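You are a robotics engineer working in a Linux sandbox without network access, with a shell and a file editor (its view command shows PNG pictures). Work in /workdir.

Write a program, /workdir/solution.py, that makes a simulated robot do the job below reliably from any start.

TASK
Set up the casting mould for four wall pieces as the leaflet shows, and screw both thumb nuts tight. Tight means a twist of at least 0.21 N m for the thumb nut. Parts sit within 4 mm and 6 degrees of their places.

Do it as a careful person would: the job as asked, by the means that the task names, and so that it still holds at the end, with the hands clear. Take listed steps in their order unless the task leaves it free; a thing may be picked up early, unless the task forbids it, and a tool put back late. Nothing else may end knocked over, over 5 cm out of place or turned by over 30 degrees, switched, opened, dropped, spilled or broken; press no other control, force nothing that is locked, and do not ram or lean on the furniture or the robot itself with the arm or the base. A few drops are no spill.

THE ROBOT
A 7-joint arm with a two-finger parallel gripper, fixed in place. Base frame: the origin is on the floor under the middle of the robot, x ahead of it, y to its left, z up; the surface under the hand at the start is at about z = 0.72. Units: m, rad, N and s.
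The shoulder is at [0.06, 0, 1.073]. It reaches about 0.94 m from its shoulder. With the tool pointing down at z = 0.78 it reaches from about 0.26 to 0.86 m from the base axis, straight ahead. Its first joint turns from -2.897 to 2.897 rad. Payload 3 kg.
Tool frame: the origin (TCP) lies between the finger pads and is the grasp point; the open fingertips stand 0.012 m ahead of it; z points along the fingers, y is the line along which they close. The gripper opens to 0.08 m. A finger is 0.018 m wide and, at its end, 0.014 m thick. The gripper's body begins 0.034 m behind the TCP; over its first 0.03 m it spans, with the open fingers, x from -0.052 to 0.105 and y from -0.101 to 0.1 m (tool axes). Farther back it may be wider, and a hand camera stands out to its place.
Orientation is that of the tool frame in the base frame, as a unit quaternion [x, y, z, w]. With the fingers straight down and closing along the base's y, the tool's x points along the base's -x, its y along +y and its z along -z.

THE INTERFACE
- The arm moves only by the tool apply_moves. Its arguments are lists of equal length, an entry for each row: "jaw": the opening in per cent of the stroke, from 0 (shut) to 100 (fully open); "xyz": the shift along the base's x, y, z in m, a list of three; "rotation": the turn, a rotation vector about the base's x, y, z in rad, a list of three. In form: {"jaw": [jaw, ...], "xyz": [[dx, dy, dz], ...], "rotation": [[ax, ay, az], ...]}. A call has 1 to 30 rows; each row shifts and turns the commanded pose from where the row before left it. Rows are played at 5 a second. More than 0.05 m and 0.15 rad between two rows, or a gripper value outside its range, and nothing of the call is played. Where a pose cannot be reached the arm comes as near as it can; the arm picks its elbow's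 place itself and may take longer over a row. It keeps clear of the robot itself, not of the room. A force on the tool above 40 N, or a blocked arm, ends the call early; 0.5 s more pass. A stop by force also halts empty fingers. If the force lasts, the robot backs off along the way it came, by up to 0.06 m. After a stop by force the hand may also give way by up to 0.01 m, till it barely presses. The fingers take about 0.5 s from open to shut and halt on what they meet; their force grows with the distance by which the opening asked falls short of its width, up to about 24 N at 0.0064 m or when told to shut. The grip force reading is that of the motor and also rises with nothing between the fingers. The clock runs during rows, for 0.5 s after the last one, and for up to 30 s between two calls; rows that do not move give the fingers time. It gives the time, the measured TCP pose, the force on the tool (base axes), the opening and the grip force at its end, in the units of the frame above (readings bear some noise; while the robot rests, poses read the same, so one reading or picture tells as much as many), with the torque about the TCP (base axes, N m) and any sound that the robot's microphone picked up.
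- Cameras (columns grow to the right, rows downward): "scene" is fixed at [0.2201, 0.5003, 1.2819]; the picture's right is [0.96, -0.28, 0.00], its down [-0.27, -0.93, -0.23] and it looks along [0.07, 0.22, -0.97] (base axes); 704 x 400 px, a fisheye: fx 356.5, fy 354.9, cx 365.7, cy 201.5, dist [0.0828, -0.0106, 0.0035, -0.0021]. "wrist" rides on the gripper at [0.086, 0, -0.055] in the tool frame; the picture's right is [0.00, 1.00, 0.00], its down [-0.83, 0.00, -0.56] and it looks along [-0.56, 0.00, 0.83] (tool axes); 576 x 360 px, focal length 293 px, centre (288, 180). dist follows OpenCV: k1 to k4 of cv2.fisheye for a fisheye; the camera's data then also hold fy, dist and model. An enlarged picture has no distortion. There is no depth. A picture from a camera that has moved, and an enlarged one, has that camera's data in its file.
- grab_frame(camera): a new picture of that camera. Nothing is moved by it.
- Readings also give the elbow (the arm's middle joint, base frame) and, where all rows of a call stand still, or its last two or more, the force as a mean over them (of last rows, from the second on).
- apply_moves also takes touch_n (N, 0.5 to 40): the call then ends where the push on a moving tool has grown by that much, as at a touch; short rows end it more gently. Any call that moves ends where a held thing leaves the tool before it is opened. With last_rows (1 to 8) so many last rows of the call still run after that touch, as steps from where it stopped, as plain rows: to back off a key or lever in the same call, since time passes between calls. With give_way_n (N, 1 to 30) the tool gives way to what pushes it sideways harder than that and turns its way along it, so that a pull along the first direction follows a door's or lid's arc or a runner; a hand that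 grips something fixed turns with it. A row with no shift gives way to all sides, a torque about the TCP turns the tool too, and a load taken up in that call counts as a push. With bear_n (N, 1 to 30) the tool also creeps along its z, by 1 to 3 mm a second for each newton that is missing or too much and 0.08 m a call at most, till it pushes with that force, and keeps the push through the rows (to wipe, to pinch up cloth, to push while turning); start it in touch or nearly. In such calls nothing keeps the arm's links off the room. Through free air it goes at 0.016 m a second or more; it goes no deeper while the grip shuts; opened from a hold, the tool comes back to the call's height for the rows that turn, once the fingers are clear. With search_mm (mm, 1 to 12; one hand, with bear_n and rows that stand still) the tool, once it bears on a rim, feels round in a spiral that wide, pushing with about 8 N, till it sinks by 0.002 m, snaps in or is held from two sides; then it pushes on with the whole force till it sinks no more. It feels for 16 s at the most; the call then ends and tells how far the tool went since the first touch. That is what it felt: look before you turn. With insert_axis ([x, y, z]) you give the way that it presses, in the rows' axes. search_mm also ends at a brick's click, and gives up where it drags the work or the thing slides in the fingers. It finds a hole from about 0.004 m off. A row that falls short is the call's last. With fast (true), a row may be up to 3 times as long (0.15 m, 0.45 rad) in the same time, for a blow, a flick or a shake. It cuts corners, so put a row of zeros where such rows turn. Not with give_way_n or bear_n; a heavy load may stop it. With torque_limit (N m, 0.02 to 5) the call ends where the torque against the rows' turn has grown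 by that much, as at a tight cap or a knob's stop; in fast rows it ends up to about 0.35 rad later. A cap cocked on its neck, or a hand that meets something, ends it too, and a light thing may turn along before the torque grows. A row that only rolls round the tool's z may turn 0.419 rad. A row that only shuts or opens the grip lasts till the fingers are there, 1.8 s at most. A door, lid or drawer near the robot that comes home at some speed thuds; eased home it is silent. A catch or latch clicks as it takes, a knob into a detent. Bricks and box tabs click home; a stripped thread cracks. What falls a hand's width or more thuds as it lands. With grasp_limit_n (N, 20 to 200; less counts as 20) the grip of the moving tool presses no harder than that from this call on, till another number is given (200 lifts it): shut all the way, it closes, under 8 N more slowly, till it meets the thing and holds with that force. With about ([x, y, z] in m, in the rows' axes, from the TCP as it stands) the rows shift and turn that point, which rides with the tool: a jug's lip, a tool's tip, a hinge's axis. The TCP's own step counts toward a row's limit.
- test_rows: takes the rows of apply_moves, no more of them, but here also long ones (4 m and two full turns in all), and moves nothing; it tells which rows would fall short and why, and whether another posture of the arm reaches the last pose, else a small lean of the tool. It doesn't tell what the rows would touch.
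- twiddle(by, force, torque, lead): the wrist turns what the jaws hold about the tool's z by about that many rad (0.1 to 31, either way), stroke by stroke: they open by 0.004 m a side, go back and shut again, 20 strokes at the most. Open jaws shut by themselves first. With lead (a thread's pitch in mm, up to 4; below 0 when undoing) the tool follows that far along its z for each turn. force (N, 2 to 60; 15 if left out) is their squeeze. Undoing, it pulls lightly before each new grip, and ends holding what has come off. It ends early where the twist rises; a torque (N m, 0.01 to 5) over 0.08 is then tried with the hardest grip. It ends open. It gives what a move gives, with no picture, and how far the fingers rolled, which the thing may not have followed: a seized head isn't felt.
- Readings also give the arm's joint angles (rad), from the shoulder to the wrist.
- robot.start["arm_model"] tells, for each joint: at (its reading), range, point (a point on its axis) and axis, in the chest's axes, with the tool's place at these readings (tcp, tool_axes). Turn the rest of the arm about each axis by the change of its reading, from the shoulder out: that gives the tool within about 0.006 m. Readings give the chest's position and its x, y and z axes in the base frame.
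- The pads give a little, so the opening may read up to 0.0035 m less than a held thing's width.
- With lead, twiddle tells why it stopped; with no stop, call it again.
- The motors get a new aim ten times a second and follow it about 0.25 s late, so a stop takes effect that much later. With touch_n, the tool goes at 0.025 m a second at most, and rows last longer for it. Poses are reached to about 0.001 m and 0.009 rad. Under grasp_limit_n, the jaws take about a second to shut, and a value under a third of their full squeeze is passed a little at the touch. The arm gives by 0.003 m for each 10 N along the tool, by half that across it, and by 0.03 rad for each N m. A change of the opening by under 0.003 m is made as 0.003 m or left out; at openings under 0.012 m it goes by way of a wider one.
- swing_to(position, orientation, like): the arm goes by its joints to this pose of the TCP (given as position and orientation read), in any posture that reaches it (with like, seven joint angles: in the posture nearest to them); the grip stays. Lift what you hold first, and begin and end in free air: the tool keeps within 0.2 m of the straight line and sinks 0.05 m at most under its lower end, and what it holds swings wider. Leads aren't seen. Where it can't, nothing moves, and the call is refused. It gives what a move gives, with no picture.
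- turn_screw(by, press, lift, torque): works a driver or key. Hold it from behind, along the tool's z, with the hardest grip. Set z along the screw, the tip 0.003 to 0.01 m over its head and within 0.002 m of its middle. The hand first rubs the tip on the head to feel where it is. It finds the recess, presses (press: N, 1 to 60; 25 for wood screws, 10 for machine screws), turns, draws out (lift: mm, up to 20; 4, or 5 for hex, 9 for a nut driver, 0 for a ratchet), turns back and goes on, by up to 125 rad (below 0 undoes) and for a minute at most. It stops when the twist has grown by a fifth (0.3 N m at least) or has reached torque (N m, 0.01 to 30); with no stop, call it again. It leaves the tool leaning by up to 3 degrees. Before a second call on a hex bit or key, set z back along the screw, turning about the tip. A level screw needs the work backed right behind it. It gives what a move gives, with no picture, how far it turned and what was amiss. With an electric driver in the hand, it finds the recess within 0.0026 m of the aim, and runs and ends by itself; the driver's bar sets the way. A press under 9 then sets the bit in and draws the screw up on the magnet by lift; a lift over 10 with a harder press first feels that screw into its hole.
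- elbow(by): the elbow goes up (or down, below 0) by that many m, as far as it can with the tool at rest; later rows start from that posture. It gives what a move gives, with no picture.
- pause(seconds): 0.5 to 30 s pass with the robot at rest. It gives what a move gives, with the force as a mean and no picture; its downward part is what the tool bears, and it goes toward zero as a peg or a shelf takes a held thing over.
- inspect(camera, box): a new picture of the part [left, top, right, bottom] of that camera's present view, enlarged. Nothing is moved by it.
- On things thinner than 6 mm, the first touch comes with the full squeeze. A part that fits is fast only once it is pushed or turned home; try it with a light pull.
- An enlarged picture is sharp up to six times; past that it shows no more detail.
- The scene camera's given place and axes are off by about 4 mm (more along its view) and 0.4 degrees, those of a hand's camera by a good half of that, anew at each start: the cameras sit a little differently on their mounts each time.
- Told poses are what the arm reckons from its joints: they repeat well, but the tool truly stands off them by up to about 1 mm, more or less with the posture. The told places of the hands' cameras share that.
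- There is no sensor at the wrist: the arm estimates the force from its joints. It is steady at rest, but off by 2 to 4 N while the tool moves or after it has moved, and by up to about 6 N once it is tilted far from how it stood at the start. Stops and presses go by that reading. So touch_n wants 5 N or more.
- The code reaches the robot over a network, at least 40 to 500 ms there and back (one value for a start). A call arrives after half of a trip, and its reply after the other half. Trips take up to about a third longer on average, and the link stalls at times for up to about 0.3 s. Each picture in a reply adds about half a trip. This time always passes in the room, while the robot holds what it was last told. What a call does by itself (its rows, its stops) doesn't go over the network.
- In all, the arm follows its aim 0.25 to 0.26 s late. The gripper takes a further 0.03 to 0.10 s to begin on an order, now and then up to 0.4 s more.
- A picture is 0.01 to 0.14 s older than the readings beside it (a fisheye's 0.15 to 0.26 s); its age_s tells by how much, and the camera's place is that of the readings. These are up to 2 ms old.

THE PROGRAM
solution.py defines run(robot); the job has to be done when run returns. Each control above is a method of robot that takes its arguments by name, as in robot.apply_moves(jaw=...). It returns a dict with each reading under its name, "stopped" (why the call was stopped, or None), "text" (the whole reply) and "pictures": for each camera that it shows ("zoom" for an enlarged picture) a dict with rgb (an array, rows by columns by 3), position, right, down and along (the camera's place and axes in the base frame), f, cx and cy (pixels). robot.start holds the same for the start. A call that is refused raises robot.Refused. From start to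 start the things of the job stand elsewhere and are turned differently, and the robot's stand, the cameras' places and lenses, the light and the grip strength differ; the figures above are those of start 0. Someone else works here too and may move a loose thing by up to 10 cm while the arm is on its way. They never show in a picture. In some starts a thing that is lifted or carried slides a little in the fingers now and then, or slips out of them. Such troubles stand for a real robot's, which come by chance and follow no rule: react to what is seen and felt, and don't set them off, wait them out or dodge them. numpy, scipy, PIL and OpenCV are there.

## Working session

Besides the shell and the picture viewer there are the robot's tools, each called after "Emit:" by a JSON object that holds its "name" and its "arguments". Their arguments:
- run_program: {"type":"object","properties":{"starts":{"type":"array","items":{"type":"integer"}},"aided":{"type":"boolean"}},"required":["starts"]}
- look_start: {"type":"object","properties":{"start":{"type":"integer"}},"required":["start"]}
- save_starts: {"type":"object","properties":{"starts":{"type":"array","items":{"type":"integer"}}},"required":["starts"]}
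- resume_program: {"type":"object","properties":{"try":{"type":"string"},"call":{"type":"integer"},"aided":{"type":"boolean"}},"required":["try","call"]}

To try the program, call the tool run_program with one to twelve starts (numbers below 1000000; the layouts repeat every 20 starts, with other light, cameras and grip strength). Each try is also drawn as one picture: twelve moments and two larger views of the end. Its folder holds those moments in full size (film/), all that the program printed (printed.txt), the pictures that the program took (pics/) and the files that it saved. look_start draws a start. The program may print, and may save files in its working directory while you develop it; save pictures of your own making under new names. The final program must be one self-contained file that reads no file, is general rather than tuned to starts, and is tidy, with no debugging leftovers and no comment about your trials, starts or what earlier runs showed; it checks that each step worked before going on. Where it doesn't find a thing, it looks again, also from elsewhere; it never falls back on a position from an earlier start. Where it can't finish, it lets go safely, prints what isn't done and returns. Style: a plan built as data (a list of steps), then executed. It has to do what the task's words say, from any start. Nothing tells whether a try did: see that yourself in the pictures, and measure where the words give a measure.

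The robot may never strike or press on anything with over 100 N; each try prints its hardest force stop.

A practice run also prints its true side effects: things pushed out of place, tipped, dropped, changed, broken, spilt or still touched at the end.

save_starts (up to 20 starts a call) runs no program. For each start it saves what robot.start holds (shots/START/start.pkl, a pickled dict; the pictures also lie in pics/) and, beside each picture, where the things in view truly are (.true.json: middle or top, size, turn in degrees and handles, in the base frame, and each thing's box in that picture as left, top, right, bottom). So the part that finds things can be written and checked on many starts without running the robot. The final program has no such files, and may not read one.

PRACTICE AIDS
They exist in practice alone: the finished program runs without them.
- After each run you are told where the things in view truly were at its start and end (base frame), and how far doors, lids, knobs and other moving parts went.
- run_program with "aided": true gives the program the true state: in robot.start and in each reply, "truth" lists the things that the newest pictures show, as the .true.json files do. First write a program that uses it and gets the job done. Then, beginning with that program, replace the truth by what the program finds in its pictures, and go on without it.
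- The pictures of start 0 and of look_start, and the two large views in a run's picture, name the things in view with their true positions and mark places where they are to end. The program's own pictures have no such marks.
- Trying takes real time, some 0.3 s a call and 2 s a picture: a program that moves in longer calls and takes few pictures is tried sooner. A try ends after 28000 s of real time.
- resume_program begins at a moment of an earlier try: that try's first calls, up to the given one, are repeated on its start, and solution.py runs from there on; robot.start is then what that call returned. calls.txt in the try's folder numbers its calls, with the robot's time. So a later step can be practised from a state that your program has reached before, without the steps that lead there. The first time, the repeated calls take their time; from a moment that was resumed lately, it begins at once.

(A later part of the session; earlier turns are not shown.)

```bash
cd /workdir; cat src/g_job.py
```

```text
# ---------------------------------------------------------------- the job

NUT_SET, NUT_TIGHT = 100.5, 92.0         # the nut's top over the base: on the stud's tip, and on the bar
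TORQUE = 0.3                             # N m
NUDGES = [(0, 0), (0, 0), (1, 0), (-1, 0), (0, 0.8), (0, -0.8)]   # of the aim, go by go, for a part that jams


class Job(Scout):
    """Carries the parts; the methods that take a step are the plan's actions."""

    def __init__(self, robot):
        super().__init__(robot)
        self.errand = Carry()            # what is being done with the held part
        self.fumbles = 0                 # how many goes have failed since it was taken

    # ---- choosing

    def next_carry(self, name, seat):
        """The best move for the next part of a kind; parts that lie about come first."""
        supply = self.supply(name)
        loose = [part for part in supply if len(self.group_of(part)) == 1]
        best = self.best_move(loose, seat)
        if best.cost < 45 or loose == supply or any(part.distance(self.mould, 1) < 1 for part in loose):
            return best
        return self.best_move(supply, seat)

    def checked(self, choose):
        """The first carry that a chooser gives and that the arm can really make."""
        self.untwist()
        for _ in range(8):
            errand = choose()
            if not errand.part or errand.cost > 50:
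                break
            stops = [errand.grip.approach(errand.part), errand.place @ errand.grip.tool][bool(self.held):]
            poses = [self.arm.aim]
            for stop in stops:
                poses += sum(self.route(poses[-1], stop), [])
                if not self.arm.can_follow(poses):
                    self.shunned.append((stop, 50))
                    break
            else:
                break
        return errand

    def future(self, name):
        """The table as it will be when the bar or the nuts are due."""
        scene = copy.copy(self)
        scene.stock = [group[:1] for group in self.stock]
        scene.mould = self.mould[:1] + [Thing(KINDS[step.part].shape, self.base @ step.seat)
                                        for step in PLAN if step.action == "set_in" and step.part != name]
        return scene

    # ---- taking and putting down

    def seize(self, errand):
        """Closes the fingers on a part."""
        part, grip, name = errand.part, errand.grip, errand.part.shape.name
        group, sighted = self.group_of(part), part.pose
        self.hints, self.target = [part.pose, errand.place], grip.approach(part)
        self.arm.opening = grip.opening
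        self.travel(way_up(self.target, 28))
        if not self.pinpoint(part):
            if len(group) > 1:
                self.sight(group)
            if near(part.pose, sighted, 4, 0.05):
                self.mislay(part, "is not where it was")
        if not near(part.pose, sighted, 8, 0.2):
            raise Setback(f"the {name} has moved")
        over = way_up(grip.approach(part), 22)
        self.go(over, 10)
        self.arm.settle(over)
        if self.arm.move(way_up(self.arm.aim, -22), 4, touch_n=10) and not near(self.arm.pose, grip.approach(part), 2, 1):
            self.shunned.append((self.target, 4))
            self.mislay(part, "can't be reached as it was seen")
        self.arm.grip(0)
        if self.arm.gap < EMPTY or abs(self.arm.gap - grip.width + 1.2) > 3.5 and not grip.vague:
            self.arm.grip(grip.opening)
            self.shunned.append((self.target, 4))
            self.mislay(part, "was missed by the fingers")
        self.remove(part)
        miss = inv(grip.approach(part)) @ self.arm.pose
        self.held, self.errand, self.fumbles = part, errand, 0
        width = self.arm.gap + 1.2 if grip.vague else grip.width
        self.grip = Grip(grip.tool @ pose(miss[0, 3], 0, miss[2, 3], ry=turn_of(miss)[1]),
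                         width, width + RELEASE_PLAY, vague=grip.vague)

    def take(self, errand):
        self.seize(errand)
        self.go(way_up(self.arm.aim, 25), 6)

    def feel(self, pictures):
        """Measures how the held part sits in the fingers. Tells whether it could."""
        part, tool, pivot = self.held, pictures[0].tool, self.grip.tool
        found = []
        for spans in (dict(y=(1, 0.5)), dict(x=(6, 1), y=(0.7, 0.7), z=(6, 1), ry=(0.12, 0.02)),
                      dict(x=(18, 2), z=(14, 2), ry=(0.6, 0.04))):
            part.pose = tool @ inv(pivot)
            scan([part], pictures, [part], pivot, **spans)
            score = fit([part], pictures, [part], (3, 1, 3, 0.005, 0.08, 0.01), pivot=pivot)
            found.append((score - 0.02 * len(found), part.pose))
        score, part.pose = max(found, key=lambda option: option[0])
        if score > 0.35:
            self.grip = replace(self.grip, tool=inv(part.pose) @ tool)
        return score > 0.35

    def let_go(self):
        part, self.held = self.held, None
        part.pose = self.arm.pose @ inv(self.grip.tool)
        self.arm.grip(self.grip.opening)
        return part

    def retreat(self, part, distance):
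        """Draws the opened fingers off a part, and at least over its top."""
        distance = max(distance, part.extent[1, 2] + 25 - self.arm.pose[2, 3])
        if self.arm.move(way_up(self.arm.aim, distance), 10):
            self.mislay(part, "may have been brushed by the hand")

    def put_down(self):
        """Lays the held part on the table, as its errand says."""
        place, rest = self.errand.place, self.errand.rest
        self.target = place @ self.grip.tool
        self.travel(raised(self.target, 75))
        known = not self.grip.vague and self.feel(self.arm.look(self.held.points()))
        goal = raised(place, self.release_height(place, self.grip, self.world(), 12) + 0.5) @ self.grip.tool
        self.go(raised(goal, 35), 8, touch_n=12)
        self.arm.move(goal, 3, touch_n=10)
        self.check_move()
        short = (self.arm.pose - goal)[2, 3] > 3
        if short and known and self.fumbles < len(NUDGES) + 2:
            self.balk(f"the {self.held.shape.name} doesn't get down to the table")
        part = self.let_go()
        self.hints = [place]
        self.retreat(part, 60)
        if short or rest.topples or not known:
            self.tumbles.append(rest)
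            self.mislay(part, "has to be looked at again")
        part.pose = KINDS[part.shape.name].righted(place)
        self.stock.append([part])

    def lay_aside(self, onward):
        """Puts the held part down wherever its grip allows; onward tells what it costs to take it from there."""
        self.errand = self.checked(lambda: self.best_detour(self.held, onward, np.inf, self.grip))
        if not self.errand.part:
            raise Trouble(f"there is no room to put the {self.held.shape.name} down")
        self.put_down()

    def fetch(self, step):
        """Ends with a part in the fingers, held so that it can be set in."""
        seat = self.base @ step.seat
        if self.held and (self.errand.rest or self.fumbles >= len(NUDGES)):
            self.lay_aside(self.onward(self.held, seat))
        for _ in range(4):
            if self.held:
                return
            errand = self.checked(lambda: self.next_carry(step.part, seat))
            if not errand.part:
                raise Trouble(f"there is no way to take a {step.part} to its seat")
            self.take(errand)
            if errand.rest:
                self.put_down()
        if not self.held:
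            raise Setback(f"the {step.part} doesn't come to lie handily")

    # ---- setting in

    def align(self, step):
        """Brings the held part right over its seat. Returns its place in the base's frame."""
        kind = KINDS[step.part]
        cost, place = self.best_place(kind, self.base @ step.seat, self.grip, self.world())
        if cost == np.inf:
            self.refuse("can't be set in as it is held")
        seat, self.target = inv(self.base) @ place, place @ self.grip.tool
        goal = raised(self.target, kind.entry + 14)
        if near(self.arm.aim, goal, 60, 0.3):
            self.go(raised(self.arm.aim, max(0, (goal - self.arm.aim)[2, 3])), 8)
            self.go(goal, 8)
        else:
            self.travel(goal)
        for _ in range(4):
            pictures, world = self.arm.look(self.held.points()), self.world() + [self.held]
            if not self.feel(pictures):
                raise Setback(f"the {step.part} doesn't look right in the fingers")
            scan(self.mould, pictures[:1], world, x=(3, 1), y=(3, 1))
            if fit(self.mould, pictures, world, (1.5, 1.5, 1, 0.002, 0.002, 0.006)) < 0.45:
                raise Setback("the mould doesn't look as it should")
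            if self.best_place(kind, self.base @ step.seat, self.grip, self.world())[0] == np.inf:
                self.refuse("has turned too far in the fingers")
            goal = self.base @ pose(*NUDGES[self.fumbles], kind.entry + 7) @ seat @ self.grip.tool
            close = near(raised(goal, (self.arm.pose - goal)[2, 3]), self.arm.pose, 2.5, 0.03)
            self.go(goal, 6)
            self.arm.settle(goal)
            if close:
                return seat
        raise Setback(f"the {step.part} doesn't come to rest over its seat")

    def refuse(self, why):
        """Has the held part laid aside and taken anew."""
        self.fumbles = len(NUDGES)
        raise Setback(f"the {self.held.shape.name} {why}")

    def lower(self, seat, height, step):
        """Lowers the held part till it touches or is this high over its seat. Returns how far it fell short."""
        goal = raised(self.base @ seat, height) @ self.grip.tool
        for _ in range(2):
            stopped = self.arm.move(raised(self.arm.aim, (goal - self.arm.pose)[2, 3]), step, touch_n=10)
            self.check_move()
            short = (self.arm.pose - goal)[2, 3]
            if not stopped or short < 1.5:
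                break
        return short

    def start_thread(self):
        """Turns the held nut on the stud's tip under a light push. Tells whether it then holds against a pull."""
        axis, angle = pose(*self.held.pose[:3, 3]), np.clip(roll_of(self.arm.aim) + 2.6, 0.5, 2.4)
        self.arm.follow([axis @ pose(rz=-a) @ inv(axis) @ self.arm.aim for a in np.linspace(0, angle, 18)],
                        bear_n=5, torque_limit=0.2)
        before = self.arm.pose
        self.go(raised(self.arm.aim, 4), 2)
        return (self.arm.pose - before)[2, 3] < 1.2

    def offset_from_seat(self, part, seat):
        """Looks at a part in the mould. Returns its pose relative to its seat, or None if it isn't there."""
        part.pose = self.base @ seat
        world = self.world() + [part]
        pictures = self.arm.look(part.points())
        fit(self.mould, pictures, world, (1.5, 1.5, 1, 0.002, 0.002, 0.006))
        part.pose = raised(self.base @ seat, 12)
        scan([part], pictures, world, y=(1, 1), z=(14, 1), rz=(0.24 * (part.shape is NUT), 0.08))
        if fit([part], pictures, world, (0.1, 0.5, 3, 0.01, 0.02, 0.2 if part.shape is NUT else 0.02)) < 0.4:
            return None
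        return inv(self.base @ seat) @ part.pose

    def found_on(self, step, distance, angle):
        """A part of the supply that lies on the step's seat already, and its place in the base's frame."""
        for part, place in itertools.product(self.supply(step.part), KINDS[step.part].places(step.seat)):
            if near(part.pose, self.base @ place, distance, angle):
                return part, place
        return None, None

    def back_off(self):
        """Gets the hand clear after a go that has failed."""
        self.fumbles += 1
        if self.arm.aim[2, 3] < self.table + 220:
            self.arm.move(way_up(self.arm.aim, 40), 8)

    def give_up(self):
        """Leaves the hand empty and clear of everything."""
        for _ in range(3):
            if self.held:
                with contextlib.suppress(Setback, Trouble):
                    self.back_off()
                    self.lay_aside(lambda part: 0)
        if self.held:
            self.arm.move(raised(self.arm.aim, self.table - self.held.lowest()), 3, touch_n=10)
            self.let_go()
        self.rise(250)

    # ---- the plan's actions

    def map_table(self, step):
        self.survey()

    def make_room(self, step):
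        """Lays a part elsewhere if that is easier now than when the mould stands."""
        if self.held:
            self.lay_aside(self.future(step.part).onward(self.held))
        for part in self.supply(step.part):
            future = self.future(step.part)
            later = future.best_move([part])
            limit = later.cost + 1.5 * bool(later.rest)
            errand = self.checked(lambda: self.best_detour(part, future.onward(part), limit))
            if errand.part:
                self.take(errand)
                self.put_down()

    def set_in(self, step):
        """Fetches a part, sets it into the mould and sees that it sits."""
        part, seat = self.found_on(step, 2.5, 0.05)
        if not part:
            self.fetch(step)
            seat = self.align(step)
            height = self.release_height(self.base @ seat, self.grip, self.world(), KINDS[step.part].slack) + 0.3
            if self.lower(seat, height, 3) > 2:
                self.balk(f"the {step.part} doesn't go in")
            part = self.let_go()
            self.hints = [self.base @ seat]
            self.retreat(part, 55 - height)
            offset = self.offset_from_seat(part, seat)
            if offset is None or not near(offset, np.eye(4), 3, 0.06):
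                self.mislay(part, "doesn't sit")
        self.remove(part)
        part.pose = self.base @ seat
        self.mould.append(part)

    def screw_on(self, step):
        """Fetches a nut, sets it on its stud and screws it tight."""
        nut, seat = self.found_on(step, 10, 0.3)
        if nut and norm((nut.pose - self.base @ seat)[:2, 3]) < 2.5:
            nut.pose = pose(*(self.base @ seat)[:2, 3], nut.pose[2, 3], rz=yaw_of(nut.pose))
            errand = self.best_carry(nut, self.world(nut), nut.pose)
            if not errand.part:
                raise Trouble("there is no way to take hold of the nut on its stud")
            self.seize(errand)
        else:
            self.fetch(step)
            seat = self.align(step)
            if norm(self.grip.tool[:2, 3]) > 4 or tilt_of(self.grip.tool) > 0.12:
                self.refuse("is not held straight")
            if self.lower(seat, 0, 1.5) > 3 or not self.start_thread():
                self.balk("the nut doesn't catch on its stud")
        nut = self.let_go()
        stud = np.r_[(self.base @ seat)[:2, 3], nut.pose[2, 3] - 1.5]
        self.arm.settle(tool_pose(stud, yaw_of(self.arm.pose @ DOWN)))
        self.hints = [self.base @ seat]
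        for _ in range(6):
            tight = "rose to the torque" in self.arm.twiddle(by=25, force=20, torque=TORQUE, lead=1.25)["text"]
            if tight or self.arm.gap < 25:
                break
        self.retreat(nut, 40)
        offset = self.offset_from_seat(nut, raised(seat, NUT_TIGHT - NUT_SET))
        if not tight or offset is None or norm(offset[:3, 3]) > 2.5:
            self.mislay(nut, "doesn't sit tight on the bar")
        self.mould.append(nut)

    def withdraw(self, step):
        """Takes the hand away, and sees from there that the mould is whole."""
        whole = np.concatenate([part.points() for part in self.mould])
        pictures = self.view(self.vantage(self.base[:3, 3] + [0, 0, 50], 320), whole)
        if self.clearance(self.arm.pose) < 25:
            raise Setback("the hand is not clear")
        if fit(self.mould, pictures, self.world(), (1.5, 1.5, 1, 0.002, 0.002, 0.006)) < 0.45:
            raise Setback("the mould doesn't look as it should")


@dataclass(frozen=True, eq=False)
class Step:
    words: str
    action: str
    part: str = ""
    seat: np.ndarray = None              # in the base's frame


PLAN = [
    Step("find the kit", "map_table"),
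    Step("lay the clamp bar ready", "make_room", "bar"),
    Step("lay the thumb nuts ready", "make_room", "nut"),
    Step("set the far side into its slot", "set_in", "side", pose(0, SLOT_Y, 50, rz=PI)),
    Step("set the near side into its slot", "set_in", "side", pose(0, -SLOT_Y, 50)),
    *(Step(f"set plate {n} into its grooves", "set_in", "plate", pose(x, 0, 50) @ ACROSS)
      for n, x in enumerate((0, -36, 36, -72, 72), 1)),
    *(Step(f"hang cage {n} in its notches", "set_in", "cage", pose(x, 0, 64) @ ACROSS)
      for n, x in enumerate((-54, -18, 18, 54), 1)),
    Step("lay the clamp bar on the studs", "set_in", "bar", pose(0, 0, 76)),
    Step("screw the left thumb nut tight", "screw_on", "nut", pose(-STUD_X, 0, NUT_SET)),
    Step("screw the right thumb nut tight", "screw_on", "nut", pose(STUD_X, 0, NUT_SET)),
    Step("take the hand away", "withdraw"),
]
GOES = 16


def perform(job, step):
    job.shunned, job.tumbles = [], []
    for _ in range(GOES):
        try:
            job.recover()
            return getattr(job, step.action)(step)
        except Setback as setback:
            print(f"{step.words}: {setback}")
            job.back_off()
    raise Trouble(f"{GOES} goes have failed")


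def run(robot):
    job = Job(robot)
    for number, step in enumerate(PLAN):
        try:
            perform(job, step)
        except (Trouble, robot.Refused) as trouble:
            job.give_up()
            print(f"Stopped, as {trouble}. Not done: {'; '.join(s.words for s in PLAN[number:])}.")
            return
    print("The mould is set up and both thumb nuts are tight.")
```

Emit:
{"name": "run_program", "arguments": {"starts": [112,113,114,115,116,117,118,119,120,121,122,123]}}

```text
start 112: the program ran to its end; ended at 1489 s after 620 calls; force stops 0; side effects: none; picture: runs/024_start112/film.png
truly, at the start (base frame, m): mould side middle [0.155, 0.675, 0.756], turned -65.0 degrees; mould side middle [0.198, 0.696, 0.756], turned 115.0 degrees; mould plate middle [0.016, 0.554, 0.75], turned -43.0 degrees; mould plate middle [0.048, 0.524, 0.75], turned -43.0 degrees; mould plate middle [0.08, 0.494, 0.75], turned -43.0 degrees; mould plate middle [0.112, 0.464, 0.75], turned -43.0 degrees; mould plate middle [0.144, 0.434, 0.75], turned -43.0 degrees; wire cage middle [0.532, 0.277, 0.758], turned -51.0 degrees; wire cage middle [0.562, 0.24, 0.758], turned -51.0 degrees; wire cage middle [0.593, 0.202, 0.758], turned -51.0 degrees; wire cage middle [0.623, 0.165, 0.758], turned -51.0 degrees; clamp bar middle [0.327, 0.353, 0.726], turned -40.0 degrees; thumb nut middle [0.372, 0.127, 0.728], turned 101.0 degrees; thumb nut middle [0.388, 0.194, 0.728], turned 149.0 degrees; plate holder middle [0.08, 0.494, 0.727], turned -43.0 degrees; side holder middle [0.176, 0.686, 0.727], turned -65.0 degrees
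truly, at the end (base frame, m): mould side middle [0.353, 0.409, 0.759], turned -45.0 degrees; mould side middle [0.397, 0.453, 0.759], turned 135.0 degrees; mould plate middle [0.426, 0.38, 0.765], turned 135.0 degrees; mould plate middle [0.324, 0.482, 0.765], turned 135.0 degrees; mould plate middle [0.4, 0.406, 0.765], turned -45.0 degrees; mould plate middle [0.375, 0.431, 0.765], turned -45.0 degrees; mould plate middle [0.35, 0.456, 0.765], turned -45.0 degrees; wire cage middle [0.413, 0.393, 0.774], turned -45.0 degrees; wire cage middle [0.388, 0.419, 0.774], turned -45.0 degrees; wire cage middle [0.363, 0.444, 0.774], turned -45.0 degrees; wire cage middle [0.338, 0.47, 0.774], turned -45.0 degrees; clamp bar middle [0.375, 0.43, 0.81], turned -45.0 degrees; thumb nut middle [0.448, 0.358, 0.824], turned 39.0 degrees; thumb nut middle [0.301, 0.505, 0.824], turned 174.0 degrees; leaflet middle [0.629, 0.531, 0.853], turned -53.0 degrees; cage holder middle [0.578, 0.221, 0.746], turned -51.0 degrees
[116] set plate 1 into its grooves: the plate has slipped out
[210] set plate 4 into its grooves: the plate has slipped out
[264] set plate 4 into its grooves: the plate has slipped out
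[303] set plate 4 into its grooves: the plate has to be looked at again
[328] set plate 4 into its grooves: the plate has slipped out
[376] set plate 4 into its grooves: a move was stopped (the pose is out of reach)
[387] set plate 4 into its grooves: a move was stopped (the pose is out of reach)
[617] The mould is set up and both thumb nuts are tight.

start 113: the program ran to its end; ended at 1760 s after 742 calls; force stops 0; side effects: none; picture: runs/024_start113/film.png
truly, at the start (base frame, m): mould side middle [0.545, 0.253, 0.756], turned -107.0 degrees; mould side middle [0.591, 0.239, 0.756], turned 73.0 degrees; mould plate middle [0.425, 0.323, 0.75], turned -88.0 degrees; mould plate middle [0.427, 0.279, 0.75], turned -88.0 degrees; mould plate middle [0.429, 0.235, 0.75], turned -88.0 degrees; mould plate middle [0.431, 0.191, 0.75], turned -88.0 degrees; mould plate middle [0.433, 0.147, 0.75], turned -88.0 degrees; wire cage middle [0.423, -0.299, 0.758], turned -75.0 degrees; wire cage middle [0.435, -0.345, 0.758], turned -75.0 degrees; wire cage middle [0.448, -0.392, 0.758], turned -75.0 degrees; wire cage middle [0.46, -0.438, 0.758], turned -75.0 degrees; clamp bar middle [0.35, -0.067, 0.726], turned 120.0 degrees; thumb nut middle [0.342, -0.232, 0.728], turned -25.0 degrees; thumb nut middle [0.642, -0.245, 0.728], turned -78.0 degrees; cage holder middle [0.441, -0.369, 0.746], turned -75.0 degrees; orange wall segment middle [0.353, -0.579, 0.766], turned -94.0 degrees
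truly, at the end (base frame, m): mould side middle [0.489, -0.06, 0.759], turned -90.0 degrees; mould side middle [0.551, -0.06, 0.759], turned 90.0 degrees; mould plate middle [0.52, -0.132, 0.765], turned -90.0 degrees; mould plate middle [0.52, 0.012, 0.765], turned -90.0 degrees; mould plate middle [0.52, -0.096, 0.765], turned -90.0 degrees; mould plate middle [0.52, -0.024, 0.765], turned -90.0 degrees; mould plate middle [0.52, -0.06, 0.765], turned -90.0 degrees; wire cage middle [0.52, -0.007, 0.774], turned -90.0 degrees; wire cage middle [0.52, -0.042, 0.774], turned -90.0 degrees; wire cage middle [0.521, -0.078, 0.774], turned -90.0 degrees; wire cage middle [0.52, -0.115, 0.774], turned -90.0 degrees; clamp bar middle [0.519, -0.061, 0.81], turned 90.0 degrees; thumb nut middle [0.52, -0.164, 0.824], turned 3.0 degrees; thumb nut middle [0.52, 0.044, 0.824], turned -57.0 degrees; leaflet middle [0.769, 0.015, 0.853], turned -88.0 degrees; plate holder middle [0.429, 0.235, 0.727], turned -88.0 degrees
[84] set the near side into its slot: the side doesn't go in
[202] set plate 5 into its grooves: the plate has slipped out
[248] hang cage 1 in its notches: the cage has slipped out
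[262] hang cage 1 in its notches: a move was stopped (stopped in row 12: the force on the tool changed by as much as was asked; the commanded pose now lies on the row's line, as far along as the tool got)
[267] hang cage 1 in its notches: a move was stopped (stopped in row 12: the force on the tool changed by as much as was asked; the commanded pose now lies on the row's line, as far along as the tool got)
[272] hang cage 1 in its notches: a move was stopped (stopped in row 12: the force on the tool changed by as much as was asked; the commanded pose now lies on the row's line, as far along as the tool got)
[291] hang cage 1 in its notches: the cage has to be looked at again
[313] hang cage 1 in its notches: the cage was missed by the fingers
[335] hang cage 1 in its notches: the cage was missed by the fingers
[356] hang cage 1 in its notches: the cage was missed by the fingers
[381] hang cage 1 in its notches: the cage was missed by the fingers
[402] hang cage 1 in its notches: the cage was missed by the fingers
[425] hang cage 1 in its notches: the cage was missed by the fingers
[453] hang cage 1 in its notches: the cage has to be looked at again
[578] lay the clamp bar on the studs: the bar is not where it was
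[670] screw the right thumb nut tight: the nut has slipped out
[696] screw the right thumb nut tight: the nut has slipped out
[742] The mould is set up and both thumb nuts are tight.

start 114: the program ran to its end; ended at 1162 s after 495 calls; force stops 0; side effects: none; picture: runs/024_start114/film.png
truly, at the start (base frame, m): mould side middle [0.542, 0.347, 0.756], turned -105.0 degrees; mould side middle [0.588, 0.335, 0.756], turned 75.0 degrees; mould plate middle [0.394, 0.374, 0.75], turned -116.0 degrees; mould plate middle [0.375, 0.334, 0.75], turned -116.0 degrees; mould plate middle [0.356, 0.294, 0.75], turned -116.0 degrees; mould plate middle [0.337, 0.255, 0.75], turned -116.0 degrees; mould plate middle [0.318, 0.215, 0.75], turned -116.0 degrees; wire cage middle [0.47, -0.138, 0.758], turned -100.0 degrees; wire cage middle [0.462, -0.185, 0.758], turned -100.0 degrees; wire cage middle [0.453, -0.232, 0.758], turned -100.0 degrees; wire cage middle [0.445, -0.28, 0.758], turned -100.0 degrees; clamp bar middle [0.346, 0.053, 0.726], turned 125.0 degrees; thumb nut middle [0.352, -0.108, 0.728], turned -130.0 degrees; thumb nut middle [0.579, -0.344, 0.728], turned -68.0 degrees; cage holder middle [0.458, -0.209, 0.746], turned -100.0 degrees
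truly, at the end (base frame, m): mould side middle [0.489, 0.04, 0.759], turned -90.0 degrees; mould side middle [0.551, 0.04, 0.759], turned 90.0 degrees; mould plate middle [0.52, 0.04, 0.765], turned 90.0 degrees; mould plate middle [0.52, 0.076, 0.765], turned 90.0 degrees; mould plate middle [0.52, 0.004, 0.765], turned 90.0 degrees; mould plate middle [0.519, 0.112, 0.765], turned 90.0 degrees; mould plate middle [0.52, -0.032, 0.765], turned 90.0 degrees; wire cage middle [0.521, -0.014, 0.774], turned -90.0 degrees; wire cage middle [0.521, 0.022, 0.774], turned -91.0 degrees; wire cage middle [0.52, 0.058, 0.774], turned -90.0 degrees; wire cage middle [0.52, 0.094, 0.774], turned -90.0 degrees; clamp bar middle [0.52, 0.04, 0.81], turned 90.0 degrees; thumb nut middle [0.52, -0.064, 0.824], turned -115.0 degrees; thumb nut middle [0.52, 0.144, 0.824], turned -11.0 degrees; leaflet middle [0.787, 0.013, 0.853], turned -91.0 degrees; cage holder middle [0.458, -0.208, 0.746], turned -100.0 degrees
truly, parts that move: window handle turns from 0 (shut) to 90 (open) degrees: 0 at the start, 0 to 0 on the way, 0 at the end
[150] set plate 3 into its grooves: the plate has slipped out
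[237] hang cage 1 in its notches: the cage has slipped out
[348] lay the clamp bar on the studs: the bar has slipped out
[393] screw the left thumb nut tight: the nut has slipped out
[456] screw the right thumb nut tight: the nut has slipped out
[495] The mould is set up and both thumb nuts are tight.

start 115: the program ran to its end; ended at 1108 s after 424 calls; force stops 0; side effects: none; picture: runs/024_start115/film.png
truly, at the start (base frame, m): mould side middle [0.142, 0.734, 0.756], turned -45.0 degrees; mould side middle [0.176, 0.768, 0.756], turned 135.0 degrees; mould plate middle [-0.052, 0.647, 0.75], turned -32.0 degrees; mould plate middle [-0.014, 0.624, 0.75], turned -32.0 degrees; mould plate middle [0.023, 0.601, 0.75], turned -32.0 degrees; mould plate middle [0.06, 0.578, 0.75], turned -32.0 degrees; mould plate middle [0.098, 0.554, 0.75], turned -32.0 degrees; wire cage middle [0.461, 0.315, 0.758], turned -42.0 degrees; wire cage middle [0.496, 0.283, 0.758], turned -42.0 degrees; wire cage middle [0.532, 0.25, 0.758], turned -42.0 degrees; wire cage middle [0.568, 0.218, 0.758], turned -42.0 degrees; clamp bar middle [0.248, 0.287, 0.726], turned 139.0 degrees; thumb nut middle [0.392, 0.171, 0.728], turned 18.0 degrees; thumb nut middle [0.371, 0.32, 0.728], turned -20.0 degrees; leaflet middle [0.521, 0.556, 0.853], turned -45.0 degrees; cage holder middle [0.514, 0.267, 0.746], turned -42.0 degrees
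truly, at the end (base frame, m): mould side middle [0.282, 0.48, 0.759], turned -45.0 degrees; mould side middle [0.326, 0.524, 0.759], turned 135.0 degrees; mould plate middle [0.355, 0.451, 0.765], turned -45.0 degrees; mould plate middle [0.254, 0.553, 0.765], turned -45.0 degrees; mould plate middle [0.33, 0.477, 0.765], turned -45.0 degrees; mould plate middle [0.279, 0.527, 0.765], turned -45.0 degrees; mould plate middle [0.305, 0.502, 0.765], turned -45.0 degrees; wire cage middle [0.342, 0.464, 0.774], turned -45.0 degrees; wire cage middle [0.317, 0.489, 0.774], turned -45.0 degrees; wire cage middle [0.291, 0.515, 0.774], turned -45.0 degrees; wire cage middle [0.267, 0.54, 0.774], turned -45.0 degrees; clamp bar middle [0.305, 0.502, 0.81], turned 135.0 degrees; thumb nut middle [0.378, 0.429, 0.824], turned 46.0 degrees; thumb nut middle [0.231, 0.576, 0.824], turned 65.0 degrees; leaflet middle [0.521, 0.556, 0.853], turned -45.0 degrees; cage holder middle [0.514, 0.266, 0.746], turned -42.0 degrees
[260] hang cage 3 in its notches: the cage has slipped out
[369] screw the right thumb nut tight: the nut is not where it was
[424] The mould is set up and both thumb nuts are tight.

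start 116: the program ran to its end; ended at 1772 s after 737 calls; force stops 1, the hardest at 40 N; side effects: none; picture: runs/024_start116/film.png
truly, at the start (base frame, m): mould side middle [0.15, 0.745, 0.756], turned -40.0 degrees; mould side middle [0.181, 0.782, 0.756], turned 140.0 degrees; mould plate middle [-0.014, 0.609, 0.75], turned -37.0 degrees; mould plate middle [0.021, 0.583, 0.75], turned -37.0 degrees; mould plate middle [0.056, 0.556, 0.75], turned -37.0 degrees; mould plate middle [0.091, 0.53, 0.75], turned -37.0 degrees; mould plate middle [0.127, 0.504, 0.75], turned -37.0 degrees; wire cage middle [0.572, 0.419, 0.758], turned -48.0 degrees; wire cage middle [0.604, 0.383, 0.758], turned -48.0 degrees; wire cage middle [0.636, 0.347, 0.758], turned -48.0 degrees; wire cage middle [0.668, 0.311, 0.758], turned -48.0 degrees; clamp bar middle [0.303, 0.365, 0.726], turned -53.0 degrees; thumb nut middle [0.449, 0.129, 0.728], turned 75.0 degrees; thumb nut middle [0.5, 0.525, 0.728], turned -45.0 degrees; orange wall segment middle [0.588, 0.052, 0.766], turned -49.0 degrees; blue wall segment middle [0.653, 0.115, 0.766], turned -41.0 degrees
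truly, at the end (base frame, m): mould side middle [0.317, 0.516, 0.759], turned -45.0 degrees; mould side middle [0.361, 0.559, 0.759], turned 135.0 degrees; mould plate middle [0.39, 0.486, 0.765], turned 135.0 degrees; mould plate middle [0.289, 0.588, 0.765], turned -45.0 degrees; mould plate middle [0.365, 0.512, 0.765], turned -45.0 degrees; mould plate middle [0.314, 0.563, 0.765], turned -45.0 degrees; mould plate middle [0.34, 0.538, 0.765], turned -45.0 degrees; wire cage middle [0.378, 0.5, 0.774], turned -45.0 degrees; wire cage middle [0.353, 0.525, 0.774], turned -45.0 degrees; wire cage middle [0.327, 0.551, 0.774], turned -45.0 degrees; wire cage middle [0.302, 0.576, 0.774], turned -45.0 degrees; clamp bar middle [0.339, 0.538, 0.81], turned -45.0 degrees; thumb nut middle [0.413, 0.464, 0.824], turned 37.0 degrees; thumb nut middle [0.266, 0.611, 0.824], turned -156.0 degrees; leaflet middle [0.569, 0.672, 0.853], turned -46.0 degrees; plate holder middle [0.056, 0.556, 0.727], turned -37.0 degrees
[238] hang cage 1 in its notches: the cage has slipped out
[329] hang cage 4 in its notches: the cage has slipped out
[359] hang cage 4 in its notches: the cage was missed by the fingers
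[387] hang cage 4 in its notches: the cage has to be looked at again
[410] hang cage 4 in its notches: the cage was missed by the fingers
[439] hang cage 4 in its notches: the cage has to be looked at again
[460] hang cage 4 in its notches: the cage was missed by the fingers
[485] hang cage 4 in its notches: the cage has slipped out
[512] hang cage 4 in its notches: the cage doesn't get down to the table
[520] hang cage 4 in its notches: the cage doesn't get down to the table
[529] hang cage 4 in its notches: the cage has to be looked at again
[549] hang cage 4 in its notches: the cage was missed by the fingers
[570] hang cage 4 in its notches: the cage was missed by the fingers
[695] screw the right thumb nut tight: the nut has slipped out
[737] The mould is set up and both thumb nuts are tight.

start 117: the program ran to its end; ended at 1163 s after 509 calls; force stops 0; side effects: none; picture: runs/024_start117/film.png
truly, at the start (base frame, m): mould side middle [0.63, -0.152, 0.756], turned -126.0 degrees; mould side middle [0.669, -0.18, 0.756], turned 54.0 degrees; mould plate middle [0.6, 0.009, 0.75], turned -126.0 degrees; mould plate middle [0.574, -0.027, 0.75], turned -126.0 degrees; mould plate middle [0.548, -0.062, 0.75], turned -126.0 degrees; mould plate middle [0.522, -0.097, 0.75], turned -126.0 degrees; mould plate middle [0.496, -0.133, 0.75], turned -126.0 degrees; wire cage middle [0.251, -0.529, 0.758], turned -124.0 degrees; wire cage middle [0.224, -0.569, 0.758], turned -124.0 degrees; wire cage middle [0.197, -0.608, 0.758], turned -124.0 degrees; wire cage middle [0.17, -0.648, 0.758], turned -124.0 degrees; clamp bar middle [0.252, -0.209, 0.726], turned 40.0 degrees; thumb nut middle [0.158, -0.491, 0.728], turned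 -9.0 degrees; thumb nut middle [0.08, -0.541, 0.728], turned 40.0 degrees; plate holder middle [0.548, -0.062, 0.727], turned -126.0 degrees; wash tile middle [0.636, 0.141, 0.724], turned -132.0 degrees
truly, at the end (base frame, m): mould side middle [0.374, -0.317, 0.759], turned -135.0 degrees; mould side middle [0.418, -0.361, 0.759], turned 45.0 degrees; mould plate middle [0.346, -0.391, 0.765], turned -135.0 degrees; mould plate middle [0.447, -0.288, 0.765], turned -135.0 degrees; mould plate middle [0.371, -0.365, 0.765], turned -135.0 degrees; mould plate middle [0.422, -0.314, 0.765], turned -135.0 degrees; mould plate middle [0.397, -0.34, 0.765], turned -135.0 degrees; wire cage middle [0.359, -0.378, 0.774], turned -135.0 degrees; wire cage middle [0.384, -0.353, 0.774], turned -135.0 degrees; wire cage middle [0.409, -0.327, 0.774], turned -135.0 degrees; wire cage middle [0.435, -0.302, 0.774], turned -135.0 degrees; clamp bar middle [0.396, -0.339, 0.81], turned 45.0 degrees; thumb nut middle [0.322, -0.413, 0.824], turned -8.0 degrees; thumb nut middle [0.469, -0.266, 0.824], turned 79.0 degrees; leaflet middle [0.606, -0.495, 0.853], turned -140.0 degrees; cage holder middle [0.212, -0.586, 0.746], turned -125.0 degrees
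[63] set the far side into its slot: the side doesn't go in
[71] set the far side into its slot: the side doesn't go in
[103] set the near side into its slot: the side doesn't go in
[153] set plate 2 into its grooves: the plate has slipped out
[200] set plate 3 into its grooves: the plate has slipped out
[352] hang cage 4 in its notches: the cage has slipped out
[399] lay the clamp bar on the studs: the bar has slipped out
[416] lay the clamp bar on the studs: a move was stopped (the pose is out of reach)
[509] The mould is set up and both thumb nuts are tight.

start 118: the program ran to its end; ended at 1302 s after 629 calls; force stops 0; side effects: none; picture: runs/024_start118/film.png
truly, at the start (base frame, m): mould side middle [0.197, 0.605, 0.756], turned -38.0 degrees; mould side middle [0.227, 0.643, 0.756], turned 142.0 degrees; mould plate middle [-0.034, 0.57, 0.75], turned -39.0 degrees; mould plate middle [0.0, 0.542, 0.75], turned -39.0 degrees; mould plate middle [0.034, 0.514, 0.75], turned -39.0 degrees; mould plate middle [0.068, 0.486, 0.75], turned -39.0 degrees; mould plate middle [0.102, 0.458, 0.75], turned -39.0 degrees; wire cage middle [0.519, 0.291, 0.758], turned -42.0 degrees; wire cage middle [0.555, 0.259, 0.758], turned -42.0 degrees; wire cage middle [0.59, 0.227, 0.758], turned -42.0 degrees; wire cage middle [0.626, 0.195, 0.758], turned -42.0 degrees; clamp bar middle [0.248, 0.321, 0.726], turned -52.0 degrees; thumb nut middle [0.431, 0.25, 0.728], turned -140.0 degrees; thumb nut middle [0.713, 0.153, 0.728], turned 162.0 degrees; cage holder middle [0.573, 0.243, 0.746], turned -42.0 degrees; orange wall segment middle [0.624, -0.054, 0.766], turned -49.0 degrees
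truly, at the end (base frame, m): mould side middle [0.353, 0.409, 0.759], turned -45.0 degrees; mould side middle [0.397, 0.453, 0.759], turned 135.0 degrees; mould plate middle [-0.034, 0.57, 0.75], turned -39.0 degrees; mould plate middle [0.0, 0.542, 0.75], turned -39.0 degrees; mould plate middle [0.034, 0.514, 0.75], turned -39.0 degrees; mould plate middle [0.12, 0.568, 0.725], turned -30.0 degrees; mould plate middle [0.375, 0.432, 0.765], turned -45.0 degrees; wire cage middle [0.519, 0.291, 0.758], turned -42.0 degrees; wire cage middle [0.555, 0.259, 0.758], turned -42.0 degrees; wire cage middle [0.59, 0.227, 0.758], turned -42.0 degrees; wire cage middle [0.626, 0.195, 0.758], turned -42.0 degrees; clamp bar middle [0.248, 0.321, 0.726], turned -52.0 degrees; thumb nut middle [0.431, 0.25, 0.728], turned -140.0 degrees; thumb nut middle [0.713, 0.153, 0.728], turned 162.0 degrees; plate holder middle [0.034, 0.514, 0.727], turned -39.0 degrees; side holder middle [0.212, 0.624, 0.727], turned -38.0 degrees
[97] set plate 1 into its grooves: the plate has slipped out
[123] set plate 1 into its grooves: the plate has to be looked at again
[154] set plate 1 into its grooves: the plate has to be looked at again
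[172] set plate 1 into its grooves: the plate is not where it was
[247] set plate 2 into its grooves: the plate has slipped out
[278] set plate 2 into its grooves: the plate has to be looked at again
[299] set plate 2 into its grooves: the plate has slipped out
[323] set plate 2 into its grooves: the plate has slipped out
[354] set plate 2 into its grooves: the plate has to be looked at again
[383] set plate 2 into its grooves: the plate has to be looked at again
[412] set plate 2 into its grooves: the plate has to be looked at again
[442] set plate 2 into its grooves: the plate has to be looked at again
[471] set plate 2 into its grooves: the plate has to be looked at again
[493] set plate 2 into its grooves: the plate has slipped out
[515] set plate 2 into its grooves: a move was stopped (stopped in row 6: the held thing left the tool; the commanded pose is now the measured one)
[516] set plate 2 into its grooves: the plate has slipped out
[540] set plate 2 into its grooves: the plate has slipped out
[567] set plate 2 into its grooves: the plate has to be looked at again
[597] set plate 2 into its grooves: the plate has to be looked at again
[627] set plate 2 into its grooves: the plate has to be looked at again
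[629] Stopped, as 16 goes have failed. Not done: set plate 2 into its grooves; set plate 3 into its grooves; set plate 4 into its grooves; set plate 5 into its grooves; hang cage 1 in its notches; hang cage 2 in its notches; hang cage 3 in its notches; hang cage 4 in its notches; lay the clamp bar on the studs; screw the left thumb nut tight; screw the right thumb nut tight; take the hand away.

start 119: the program ran to its end; ended at 1024 s after 400 calls; force stops 0; side effects: none; picture: runs/024_start119/film.png
truly, at the start (base frame, m): mould side middle [0.191, 0.652, 0.756], turned -33.0 degrees; mould side middle [0.218, 0.692, 0.756], turned 147.0 degrees; mould plate middle [-0.004, 0.526, 0.75], turned -15.0 degrees; mould plate middle [0.039, 0.515, 0.75], turned -15.0 degrees; mould plate middle [0.081, 0.504, 0.75], turned -15.0 degrees; mould plate middle [0.124, 0.493, 0.75], turned -15.0 degrees; mould plate middle [0.166, 0.481, 0.75], turned -15.0 degrees; wire cage middle [0.546, 0.338, 0.758], turned -35.0 degrees; wire cage middle [0.586, 0.31, 0.758], turned -35.0 degrees; wire cage middle [0.625, 0.283, 0.758], turned -35.0 degrees; wire cage middle [0.664, 0.255, 0.758], turned -35.0 degrees; clamp bar middle [0.363, 0.163, 0.726], turned -28.0 degrees; thumb nut middle [0.543, 0.167, 0.728], turned -180.0 degrees; thumb nut middle [0.615, 0.073, 0.728], turned -19.0 degrees; cage holder middle [0.605, 0.296, 0.746], turned -35.0 degrees; leaflet middle [0.559, 0.629, 0.853], turned -56.0 degrees
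truly, at the end (base frame, m): mould side middle [0.352, 0.409, 0.759], turned -45.0 degrees; mould side middle [0.397, 0.453, 0.759], turned 135.0 degrees; mould plate middle [0.426, 0.381, 0.765], turned -45.0 degrees; mould plate middle [0.324, 0.483, 0.765], turned -45.0 degrees; mould plate middle [0.4, 0.406, 0.765], turned -45.0 degrees; mould plate middle [0.35, 0.457, 0.765], turned -45.0 degrees; mould plate middle [0.375, 0.431, 0.765], turned -45.0 degrees; wire cage middle [0.413, 0.394, 0.774], turned -45.0 degrees; wire cage middle [0.387, 0.419, 0.774], turned -45.0 degrees; wire cage middle [0.362, 0.444, 0.774], turned -45.0 degrees; wire cage middle [0.337, 0.47, 0.774], turned -45.0 degrees; clamp bar middle [0.375, 0.431, 0.81], turned 135.0 degrees; thumb nut middle [0.301, 0.505, 0.824], turned -143.0 degrees; thumb nut middle [0.448, 0.358, 0.824], turned 84.0 degrees; leaflet middle [0.559, 0.629, 0.853], turned -56.0 degrees; cage holder middle [0.605, 0.296, 0.746], turned -35.0 degrees
[64] set the far side into its slot: the side doesn't go in
[81] set the far side into its slot: the side doesn't go in
[136] set plate 1 into its grooves: the plate has slipped out
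[400] The mould is set up and both thumb nuts are tight.

start 120: the program ran to its end; ended at 1498 s after 613 calls; force stops 0; side effects: none; picture: runs/024_start120/film.png
truly, at the start (base frame, m): mould side middle [0.256, 0.699, 0.756], turned -37.0 degrees; mould side middle [0.285, 0.738, 0.756], turned 143.0 degrees; mould plate middle [0.063, 0.638, 0.75], turned -40.0 degrees; mould plate middle [0.096, 0.609, 0.75], turned -40.0 degrees; mould plate middle [0.13, 0.581, 0.75], turned -40.0 degrees; mould plate middle [0.164, 0.553, 0.75], turned -40.0 degrees; mould plate middle [0.197, 0.524, 0.75], turned -40.0 degrees; wire cage middle [0.598, 0.309, 0.758], turned -42.0 degrees; wire cage middle [0.633, 0.277, 0.758], turned -42.0 degrees; wire cage middle [0.669, 0.245, 0.758], turned -42.0 degrees; wire cage middle [0.705, 0.212, 0.758], turned -42.0 degrees; clamp bar middle [0.374, 0.259, 0.726], turned -53.0 degrees; thumb nut middle [0.503, 0.281, 0.728], turned 119.0 degrees; thumb nut middle [0.333, 0.398, 0.728], turned 161.0 degrees; leaflet middle [0.632, 0.507, 0.853], turned -45.0 degrees
truly, at the end (base frame, m): mould side middle [0.432, 0.488, 0.759], turned 135.0 degrees; mould side middle [0.389, 0.445, 0.759], turned -45.0 degrees; mould plate middle [0.461, 0.415, 0.765], turned -45.0 degrees; mould plate middle [0.36, 0.517, 0.765], turned -45.0 degrees; mould plate middle [0.436, 0.441, 0.765], turned -45.0 degrees; mould plate middle [0.385, 0.492, 0.765], turned -45.0 degrees; mould plate middle [0.411, 0.467, 0.765], turned -45.0 degrees; wire cage middle [0.449, 0.429, 0.774], turned -45.0 degrees; wire cage middle [0.424, 0.454, 0.774], turned -45.0 degrees; wire cage middle [0.398, 0.479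, 0.774], turned 135.0 degrees; wire cage middle [0.373, 0.505, 0.774], turned -45.0 degrees; clamp bar middle [0.411, 0.467, 0.81], turned 135.0 degrees; thumb nut middle [0.337, 0.54, 0.824], turned 174.0 degrees; thumb nut middle [0.484, 0.393, 0.824], turned 174.0 degrees; leaflet middle [0.632, 0.507, 0.853], turned -45.0 degrees; plate holder middle [0.13, 0.581, 0.727], turned -40.0 degrees
[57] set the far side into its slot: the side has slipped out
[232] hang cage 1 in its notches: the cage has slipped out
[276] hang cage 2 in its notches: the cage has slipped out
[302] hang cage 2 in its notches: the cage has to be looked at again
[335] hang cage 2 in its notches: the cage has slipped out
[381] hang cage 2 in its notches: the cage has moved
[395] hang cage 2 in its notches: a move was stopped (the pose is out of reach)
[398] hang cage 2 in its notches: a move was stopped (the pose is out of reach)
[401] hang cage 2 in its notches: a move was stopped (the pose is out of reach)
[404] hang cage 2 in its notches: a move was stopped (the pose is out of reach)
[419] hang cage 2 in its notches: the cage doesn't go in
[430] hang cage 2 in its notches: the cage doesn't go in
[534] lay the clamp bar on the studs: the bar doesn't go in
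[613] The mould is set up and both thumb nuts are tight.

start 121: the program ran to its end; ended at 1363 s after 653 calls; force stops 0; side effects: none; picture: runs/024_start121/film.png
truly, at the start (base frame, m): mould side middle [0.281, 0.67, 0.756], turned -35.0 degrees; mould side middle [0.308, 0.71, 0.756], turned 145.0 degrees; mould plate middle [0.155, 0.641, 0.75], turned -41.0 degrees; mould plate middle [0.188, 0.612, 0.75], turned -41.0 degrees; mould plate middle [0.221, 0.583, 0.75], turned -41.0 degrees; mould plate middle [0.254, 0.554, 0.75], turned -41.0 degrees; mould plate middle [0.287, 0.524, 0.75], turned -41.0 degrees; wire cage middle [0.692, 0.439, 0.758], turned -73.0 degrees; wire cage middle [0.706, 0.393, 0.758], turned -73.0 degrees; wire cage middle [0.72, 0.347, 0.758], turned -73.0 degrees; wire cage middle [0.734, 0.301, 0.758], turned -73.0 degrees; clamp bar middle [0.166, 0.486, 0.726], turned -62.0 degrees; thumb nut middle [0.456, 0.272, 0.728], turned 93.0 degrees; thumb nut middle [0.85, 0.27, 0.728], turned -25.0 degrees; plate holder middle [0.221, 0.583, 0.727], turned -41.0 degrees
truly, at the end (base frame, m): mould side middle [0.459, 0.445, 0.759], turned -45.0 degrees; mould side middle [0.503, 0.489, 0.759], turned 135.0 degrees; mould plate middle [0.43, 0.518, 0.765], turned -45.0 degrees; wire cage middle [0.519, 0.429, 0.774], turned -45.0 degrees; wire cage middle [0.494, 0.454, 0.774], turned -45.0 degrees; wire cage middle [0.468, 0.48, 0.774], turned -45.0 degrees; wire cage middle [0.442, 0.505, 0.774], turned -45.0 degrees; clamp bar middle [0.481, 0.467, 0.81], turned -45.0 degrees; thumb nut middle [0.32, 0.458, 0.734], turned 46.0 degrees; thumb nut middle [0.407, 0.54, 0.824],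 turned -99.0 degrees
[78] set the near side into its slot: the side has slipped out
[254] hang cage 2 in its notches: the cage has slipped out
[378] screw the left thumb nut tight: the nut has slipped out
[405] screw the left thumb nut tight: the nut has slipped out
[429] screw the left thumb nut tight: the nut has slipped out
[505] screw the right thumb nut tight: the nut has to be looked at again
[536] screw the right thumb nut tight: the nut has slipped out
[653] Stopped, as the nut can't be found. Not done: screw the right thumb nut tight; take the hand away.

start 122: the program ran to its end; ended at 1272 s after 543 calls; force stops 0; side effects: none; picture: runs/024_start122/film.png
truly, at the start (base frame, m): mould side middle [0.26, 0.703, 0.756], turned -40.0 degrees; mould side middle [0.291, 0.74, 0.756], turned 140.0 degrees; mould plate middle [0.045, 0.589, 0.75], turned -10.0 degrees; mould plate middle [0.088, 0.581, 0.75], turned -10.0 degrees; mould plate middle [0.131, 0.574, 0.75], turned -10.0 degrees; mould plate middle [0.174, 0.566, 0.75], turned -10.0 degrees; mould plate middle [0.218, 0.558, 0.75], turned -10.0 degrees; wire cage middle [0.517, 0.317, 0.758], turned -30.0 degrees; wire cage middle [0.559, 0.293, 0.758], turned -30.0 degrees; wire cage middle [0.6, 0.269, 0.758], turned -30.0 degrees; wire cage middle [0.642, 0.244, 0.758], turned -30.0 degrees; clamp bar middle [0.271, 0.371, 0.726], turned 137.0 degrees; thumb nut middle [0.412, 0.159, 0.728], turned -71.0 degrees; thumb nut middle [0.678, 0.311, 0.728], turned -137.0 degrees; plate holder middle [0.131, 0.574, 0.727], turned -10.0 degrees; wash tile middle [-0.071, 0.707, 0.724], turned -42.0 degrees
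truly, at the end (base frame, m): mould side middle [0.432, 0.488, 0.759], turned 135.0 degrees; mould side middle [0.389, 0.445, 0.759], turned -45.0 degrees; mould plate middle [0.359, 0.517, 0.765], turned -45.0 degrees; mould plate middle [0.436, 0.441, 0.765], turned -45.0 degrees; mould plate middle [0.385, 0.492, 0.765], turned -45.0 degrees; mould plate middle [0.411, 0.467, 0.765], turned -45.0 degrees; mould plate middle [0.461, 0.416, 0.765], turned -45.0 degrees; wire cage middle [0.449, 0.429, 0.774], turned -45.0 degrees; wire cage middle [0.424, 0.454, 0.774], turned -45.0 degrees; wire cage middle [0.399, 0.48, 0.774], turned -45.0 degrees; wire cage middle [0.373, 0.505, 0.774], turned -45.0 degrees; clamp bar middle [0.411, 0.467, 0.81], turned 135.0 degrees; thumb nut middle [0.337, 0.54, 0.824], turned 171.0 degrees; thumb nut middle [0.552, 0.541, 0.734], turned -22.0 degrees; side holder middle [0.275, 0.721, 0.727], turned -40.0 degrees; plate holder middle [0.131, 0.574, 0.727], turned -10.0 degrees
[100] set plate 1 into its grooves: the plate has slipped out
[208] set plate 5 into its grooves: the plate has slipped out
[283] hang cage 1 in its notches: the cage has slipped out
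[416] screw the left thumb nut tight: the nut has slipped out
[543] Stopped, as there is no way to take a nut to its seat. Not done: screw the right thumb nut tight; take the hand away.

start 123: the program ran to its end; ended at 844 s after 442 calls; force stops 1, the hardest at 40 N; side effects: none; picture: runs/024_start123/film.png
truly, at the start (base frame, m): mould side middle [0.092, 0.706, 0.756], turned -26.0 degrees; mould side middle [0.113, 0.749, 0.756], turned 154.0 degrees; mould plate middle [-0.039, 0.555, 0.75], turned -14.0 degrees; mould plate middle [0.003, 0.544, 0.75], turned -14.0 degrees; mould plate middle [0.046, 0.534, 0.75], turned -14.0 degrees; mould plate middle [0.089, 0.524, 0.75], turned -14.0 degrees; mould plate middle [0.132, 0.513, 0.75], turned -14.0 degrees; wire cage middle [0.545, 0.411, 0.758], turned -20.0 degrees; wire cage middle [0.59, 0.394, 0.758], turned -20.0 degrees; wire cage middle [0.635, 0.378, 0.758], turned -20.0 degrees; wire cage middle [0.68, 0.361, 0.758], turned -20.0 degrees; clamp bar middle [0.246, 0.349, 0.726], turned 141.0 degrees; thumb nut middle [0.183, 0.296, 0.728], turned -155.0 degrees; thumb nut middle [0.426, 0.38, 0.728], turned -77.0 degrees; plate holder middle [0.046, 0.534, 0.727], turned -14.0 degrees
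truly, at the end (base frame, m): mould side middle [0.282, 0.48, 0.759], turned -45.0 degrees; mould side middle [0.326, 0.524, 0.759], turned 135.0 degrees; mould plate middle [0.355, 0.451, 0.765], turned -45.0 degrees; mould plate middle [0.254, 0.553, 0.765], turned -45.0 degrees; mould plate middle [0.33, 0.476, 0.765], turned -45.0 degrees; mould plate middle [0.305, 0.502, 0.765], turned -45.0 degrees; mould plate middle [0.279, 0.527, 0.765], turned -45.0 degrees; wire cage middle [0.528, 0.431, 0.728], turned 163.0 degrees; wire cage middle [0.317, 0.489, 0.774], turned -45.0 degrees; wire cage middle [0.292, 0.515, 0.774], turned -45.0 degrees; wire cage middle [0.267, 0.54, 0.774], turned -45.0 degrees; clamp bar middle [0.246, 0.349, 0.726], turned 141.0 degrees; thumb nut middle [0.183, 0.296, 0.728], turned -155.0 degrees; thumb nut middle [0.445, 0.337, 0.728], turned -127.0 degrees; cage holder middle [0.616, 0.389, 0.746], turned -23.0 degrees; leaflet middle [0.423, 0.708, 0.853], turned -47.0 degrees
ang cage 4 in its notches: the cage was missed by the fingers
[399] hang cage 4 in its notches: a move was stopped (stopped in row 8: the force on the tool changed by as much as was asked; the commanded pose now lies on the row's line, as far along as the tool got)
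[404] hang cage 4 in its notches: a move was stopped (stopped in row 8: the force on the tool changed by as much as was asked; the commanded pose now lies on the row's line, as far along as the tool got)
[409] hang cage 4 in its notches: a move was stopped (stopped in row 8: the force on the tool changed by as much as was asked; the commanded pose now lies on the row's line, as far along as the tool got)
[414] hang cage 4 in its notches: a move was stopped (stopped in row 7: the force on the tool changed by as much as was asked; the commanded pose now lies on the row's line, as far along as the tool got)
[419] hang cage 4 in its notches: a move was stopped (stopped in row 8: the force on the tool changed by as much as was asked; the commanded pose now lies on the row's line, as far along as the tool got)
[424] hang cage 4 in its notches: a move was stopped (stopped in row 8: the force on the tool changed by as much as was asked; the commanded pose now lies on the row's line, as far along as the tool got)
[427] hang cage 4 in its notches: a move was stopped (stopped in row 8: the force on the tool changed by as much as was asked; the commanded pose now lies on the row's line, as far along as the tool got)
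[430] hang cage 4 in its notches: a move was stopped (stopped in row 8: the force on the tool changed by as much as was asked; the commanded pose now lies on the row's line, as far along as the tool got)
[433] hang cage 4 in its notches: a move was stopped (stopped in row 8: the force on the tool changed by as much as was asked; the commanded pose now lies on the row's line, as far along as the tool got)
[436] hang cage 4 in its notches: a move was stopped (stopped in row 8: the force on the tool changed by as much as was asked; the commanded pose now lies on the row's line, as far along as the tool got)
[439] hang cage 4 in its notches: a move was stopped (stopped in row 8: the force on the tool changed by as much as was asked; the commanded pose now lies on the row's line, as far along as the tool got)
[441] Stopped, as 16 goes have failed. Not done: hang cage 4 in its notches; lay the clamp bar on the studs; screw the left thumb nut tight; screw the right thumb nut tight; take the hand away.
```

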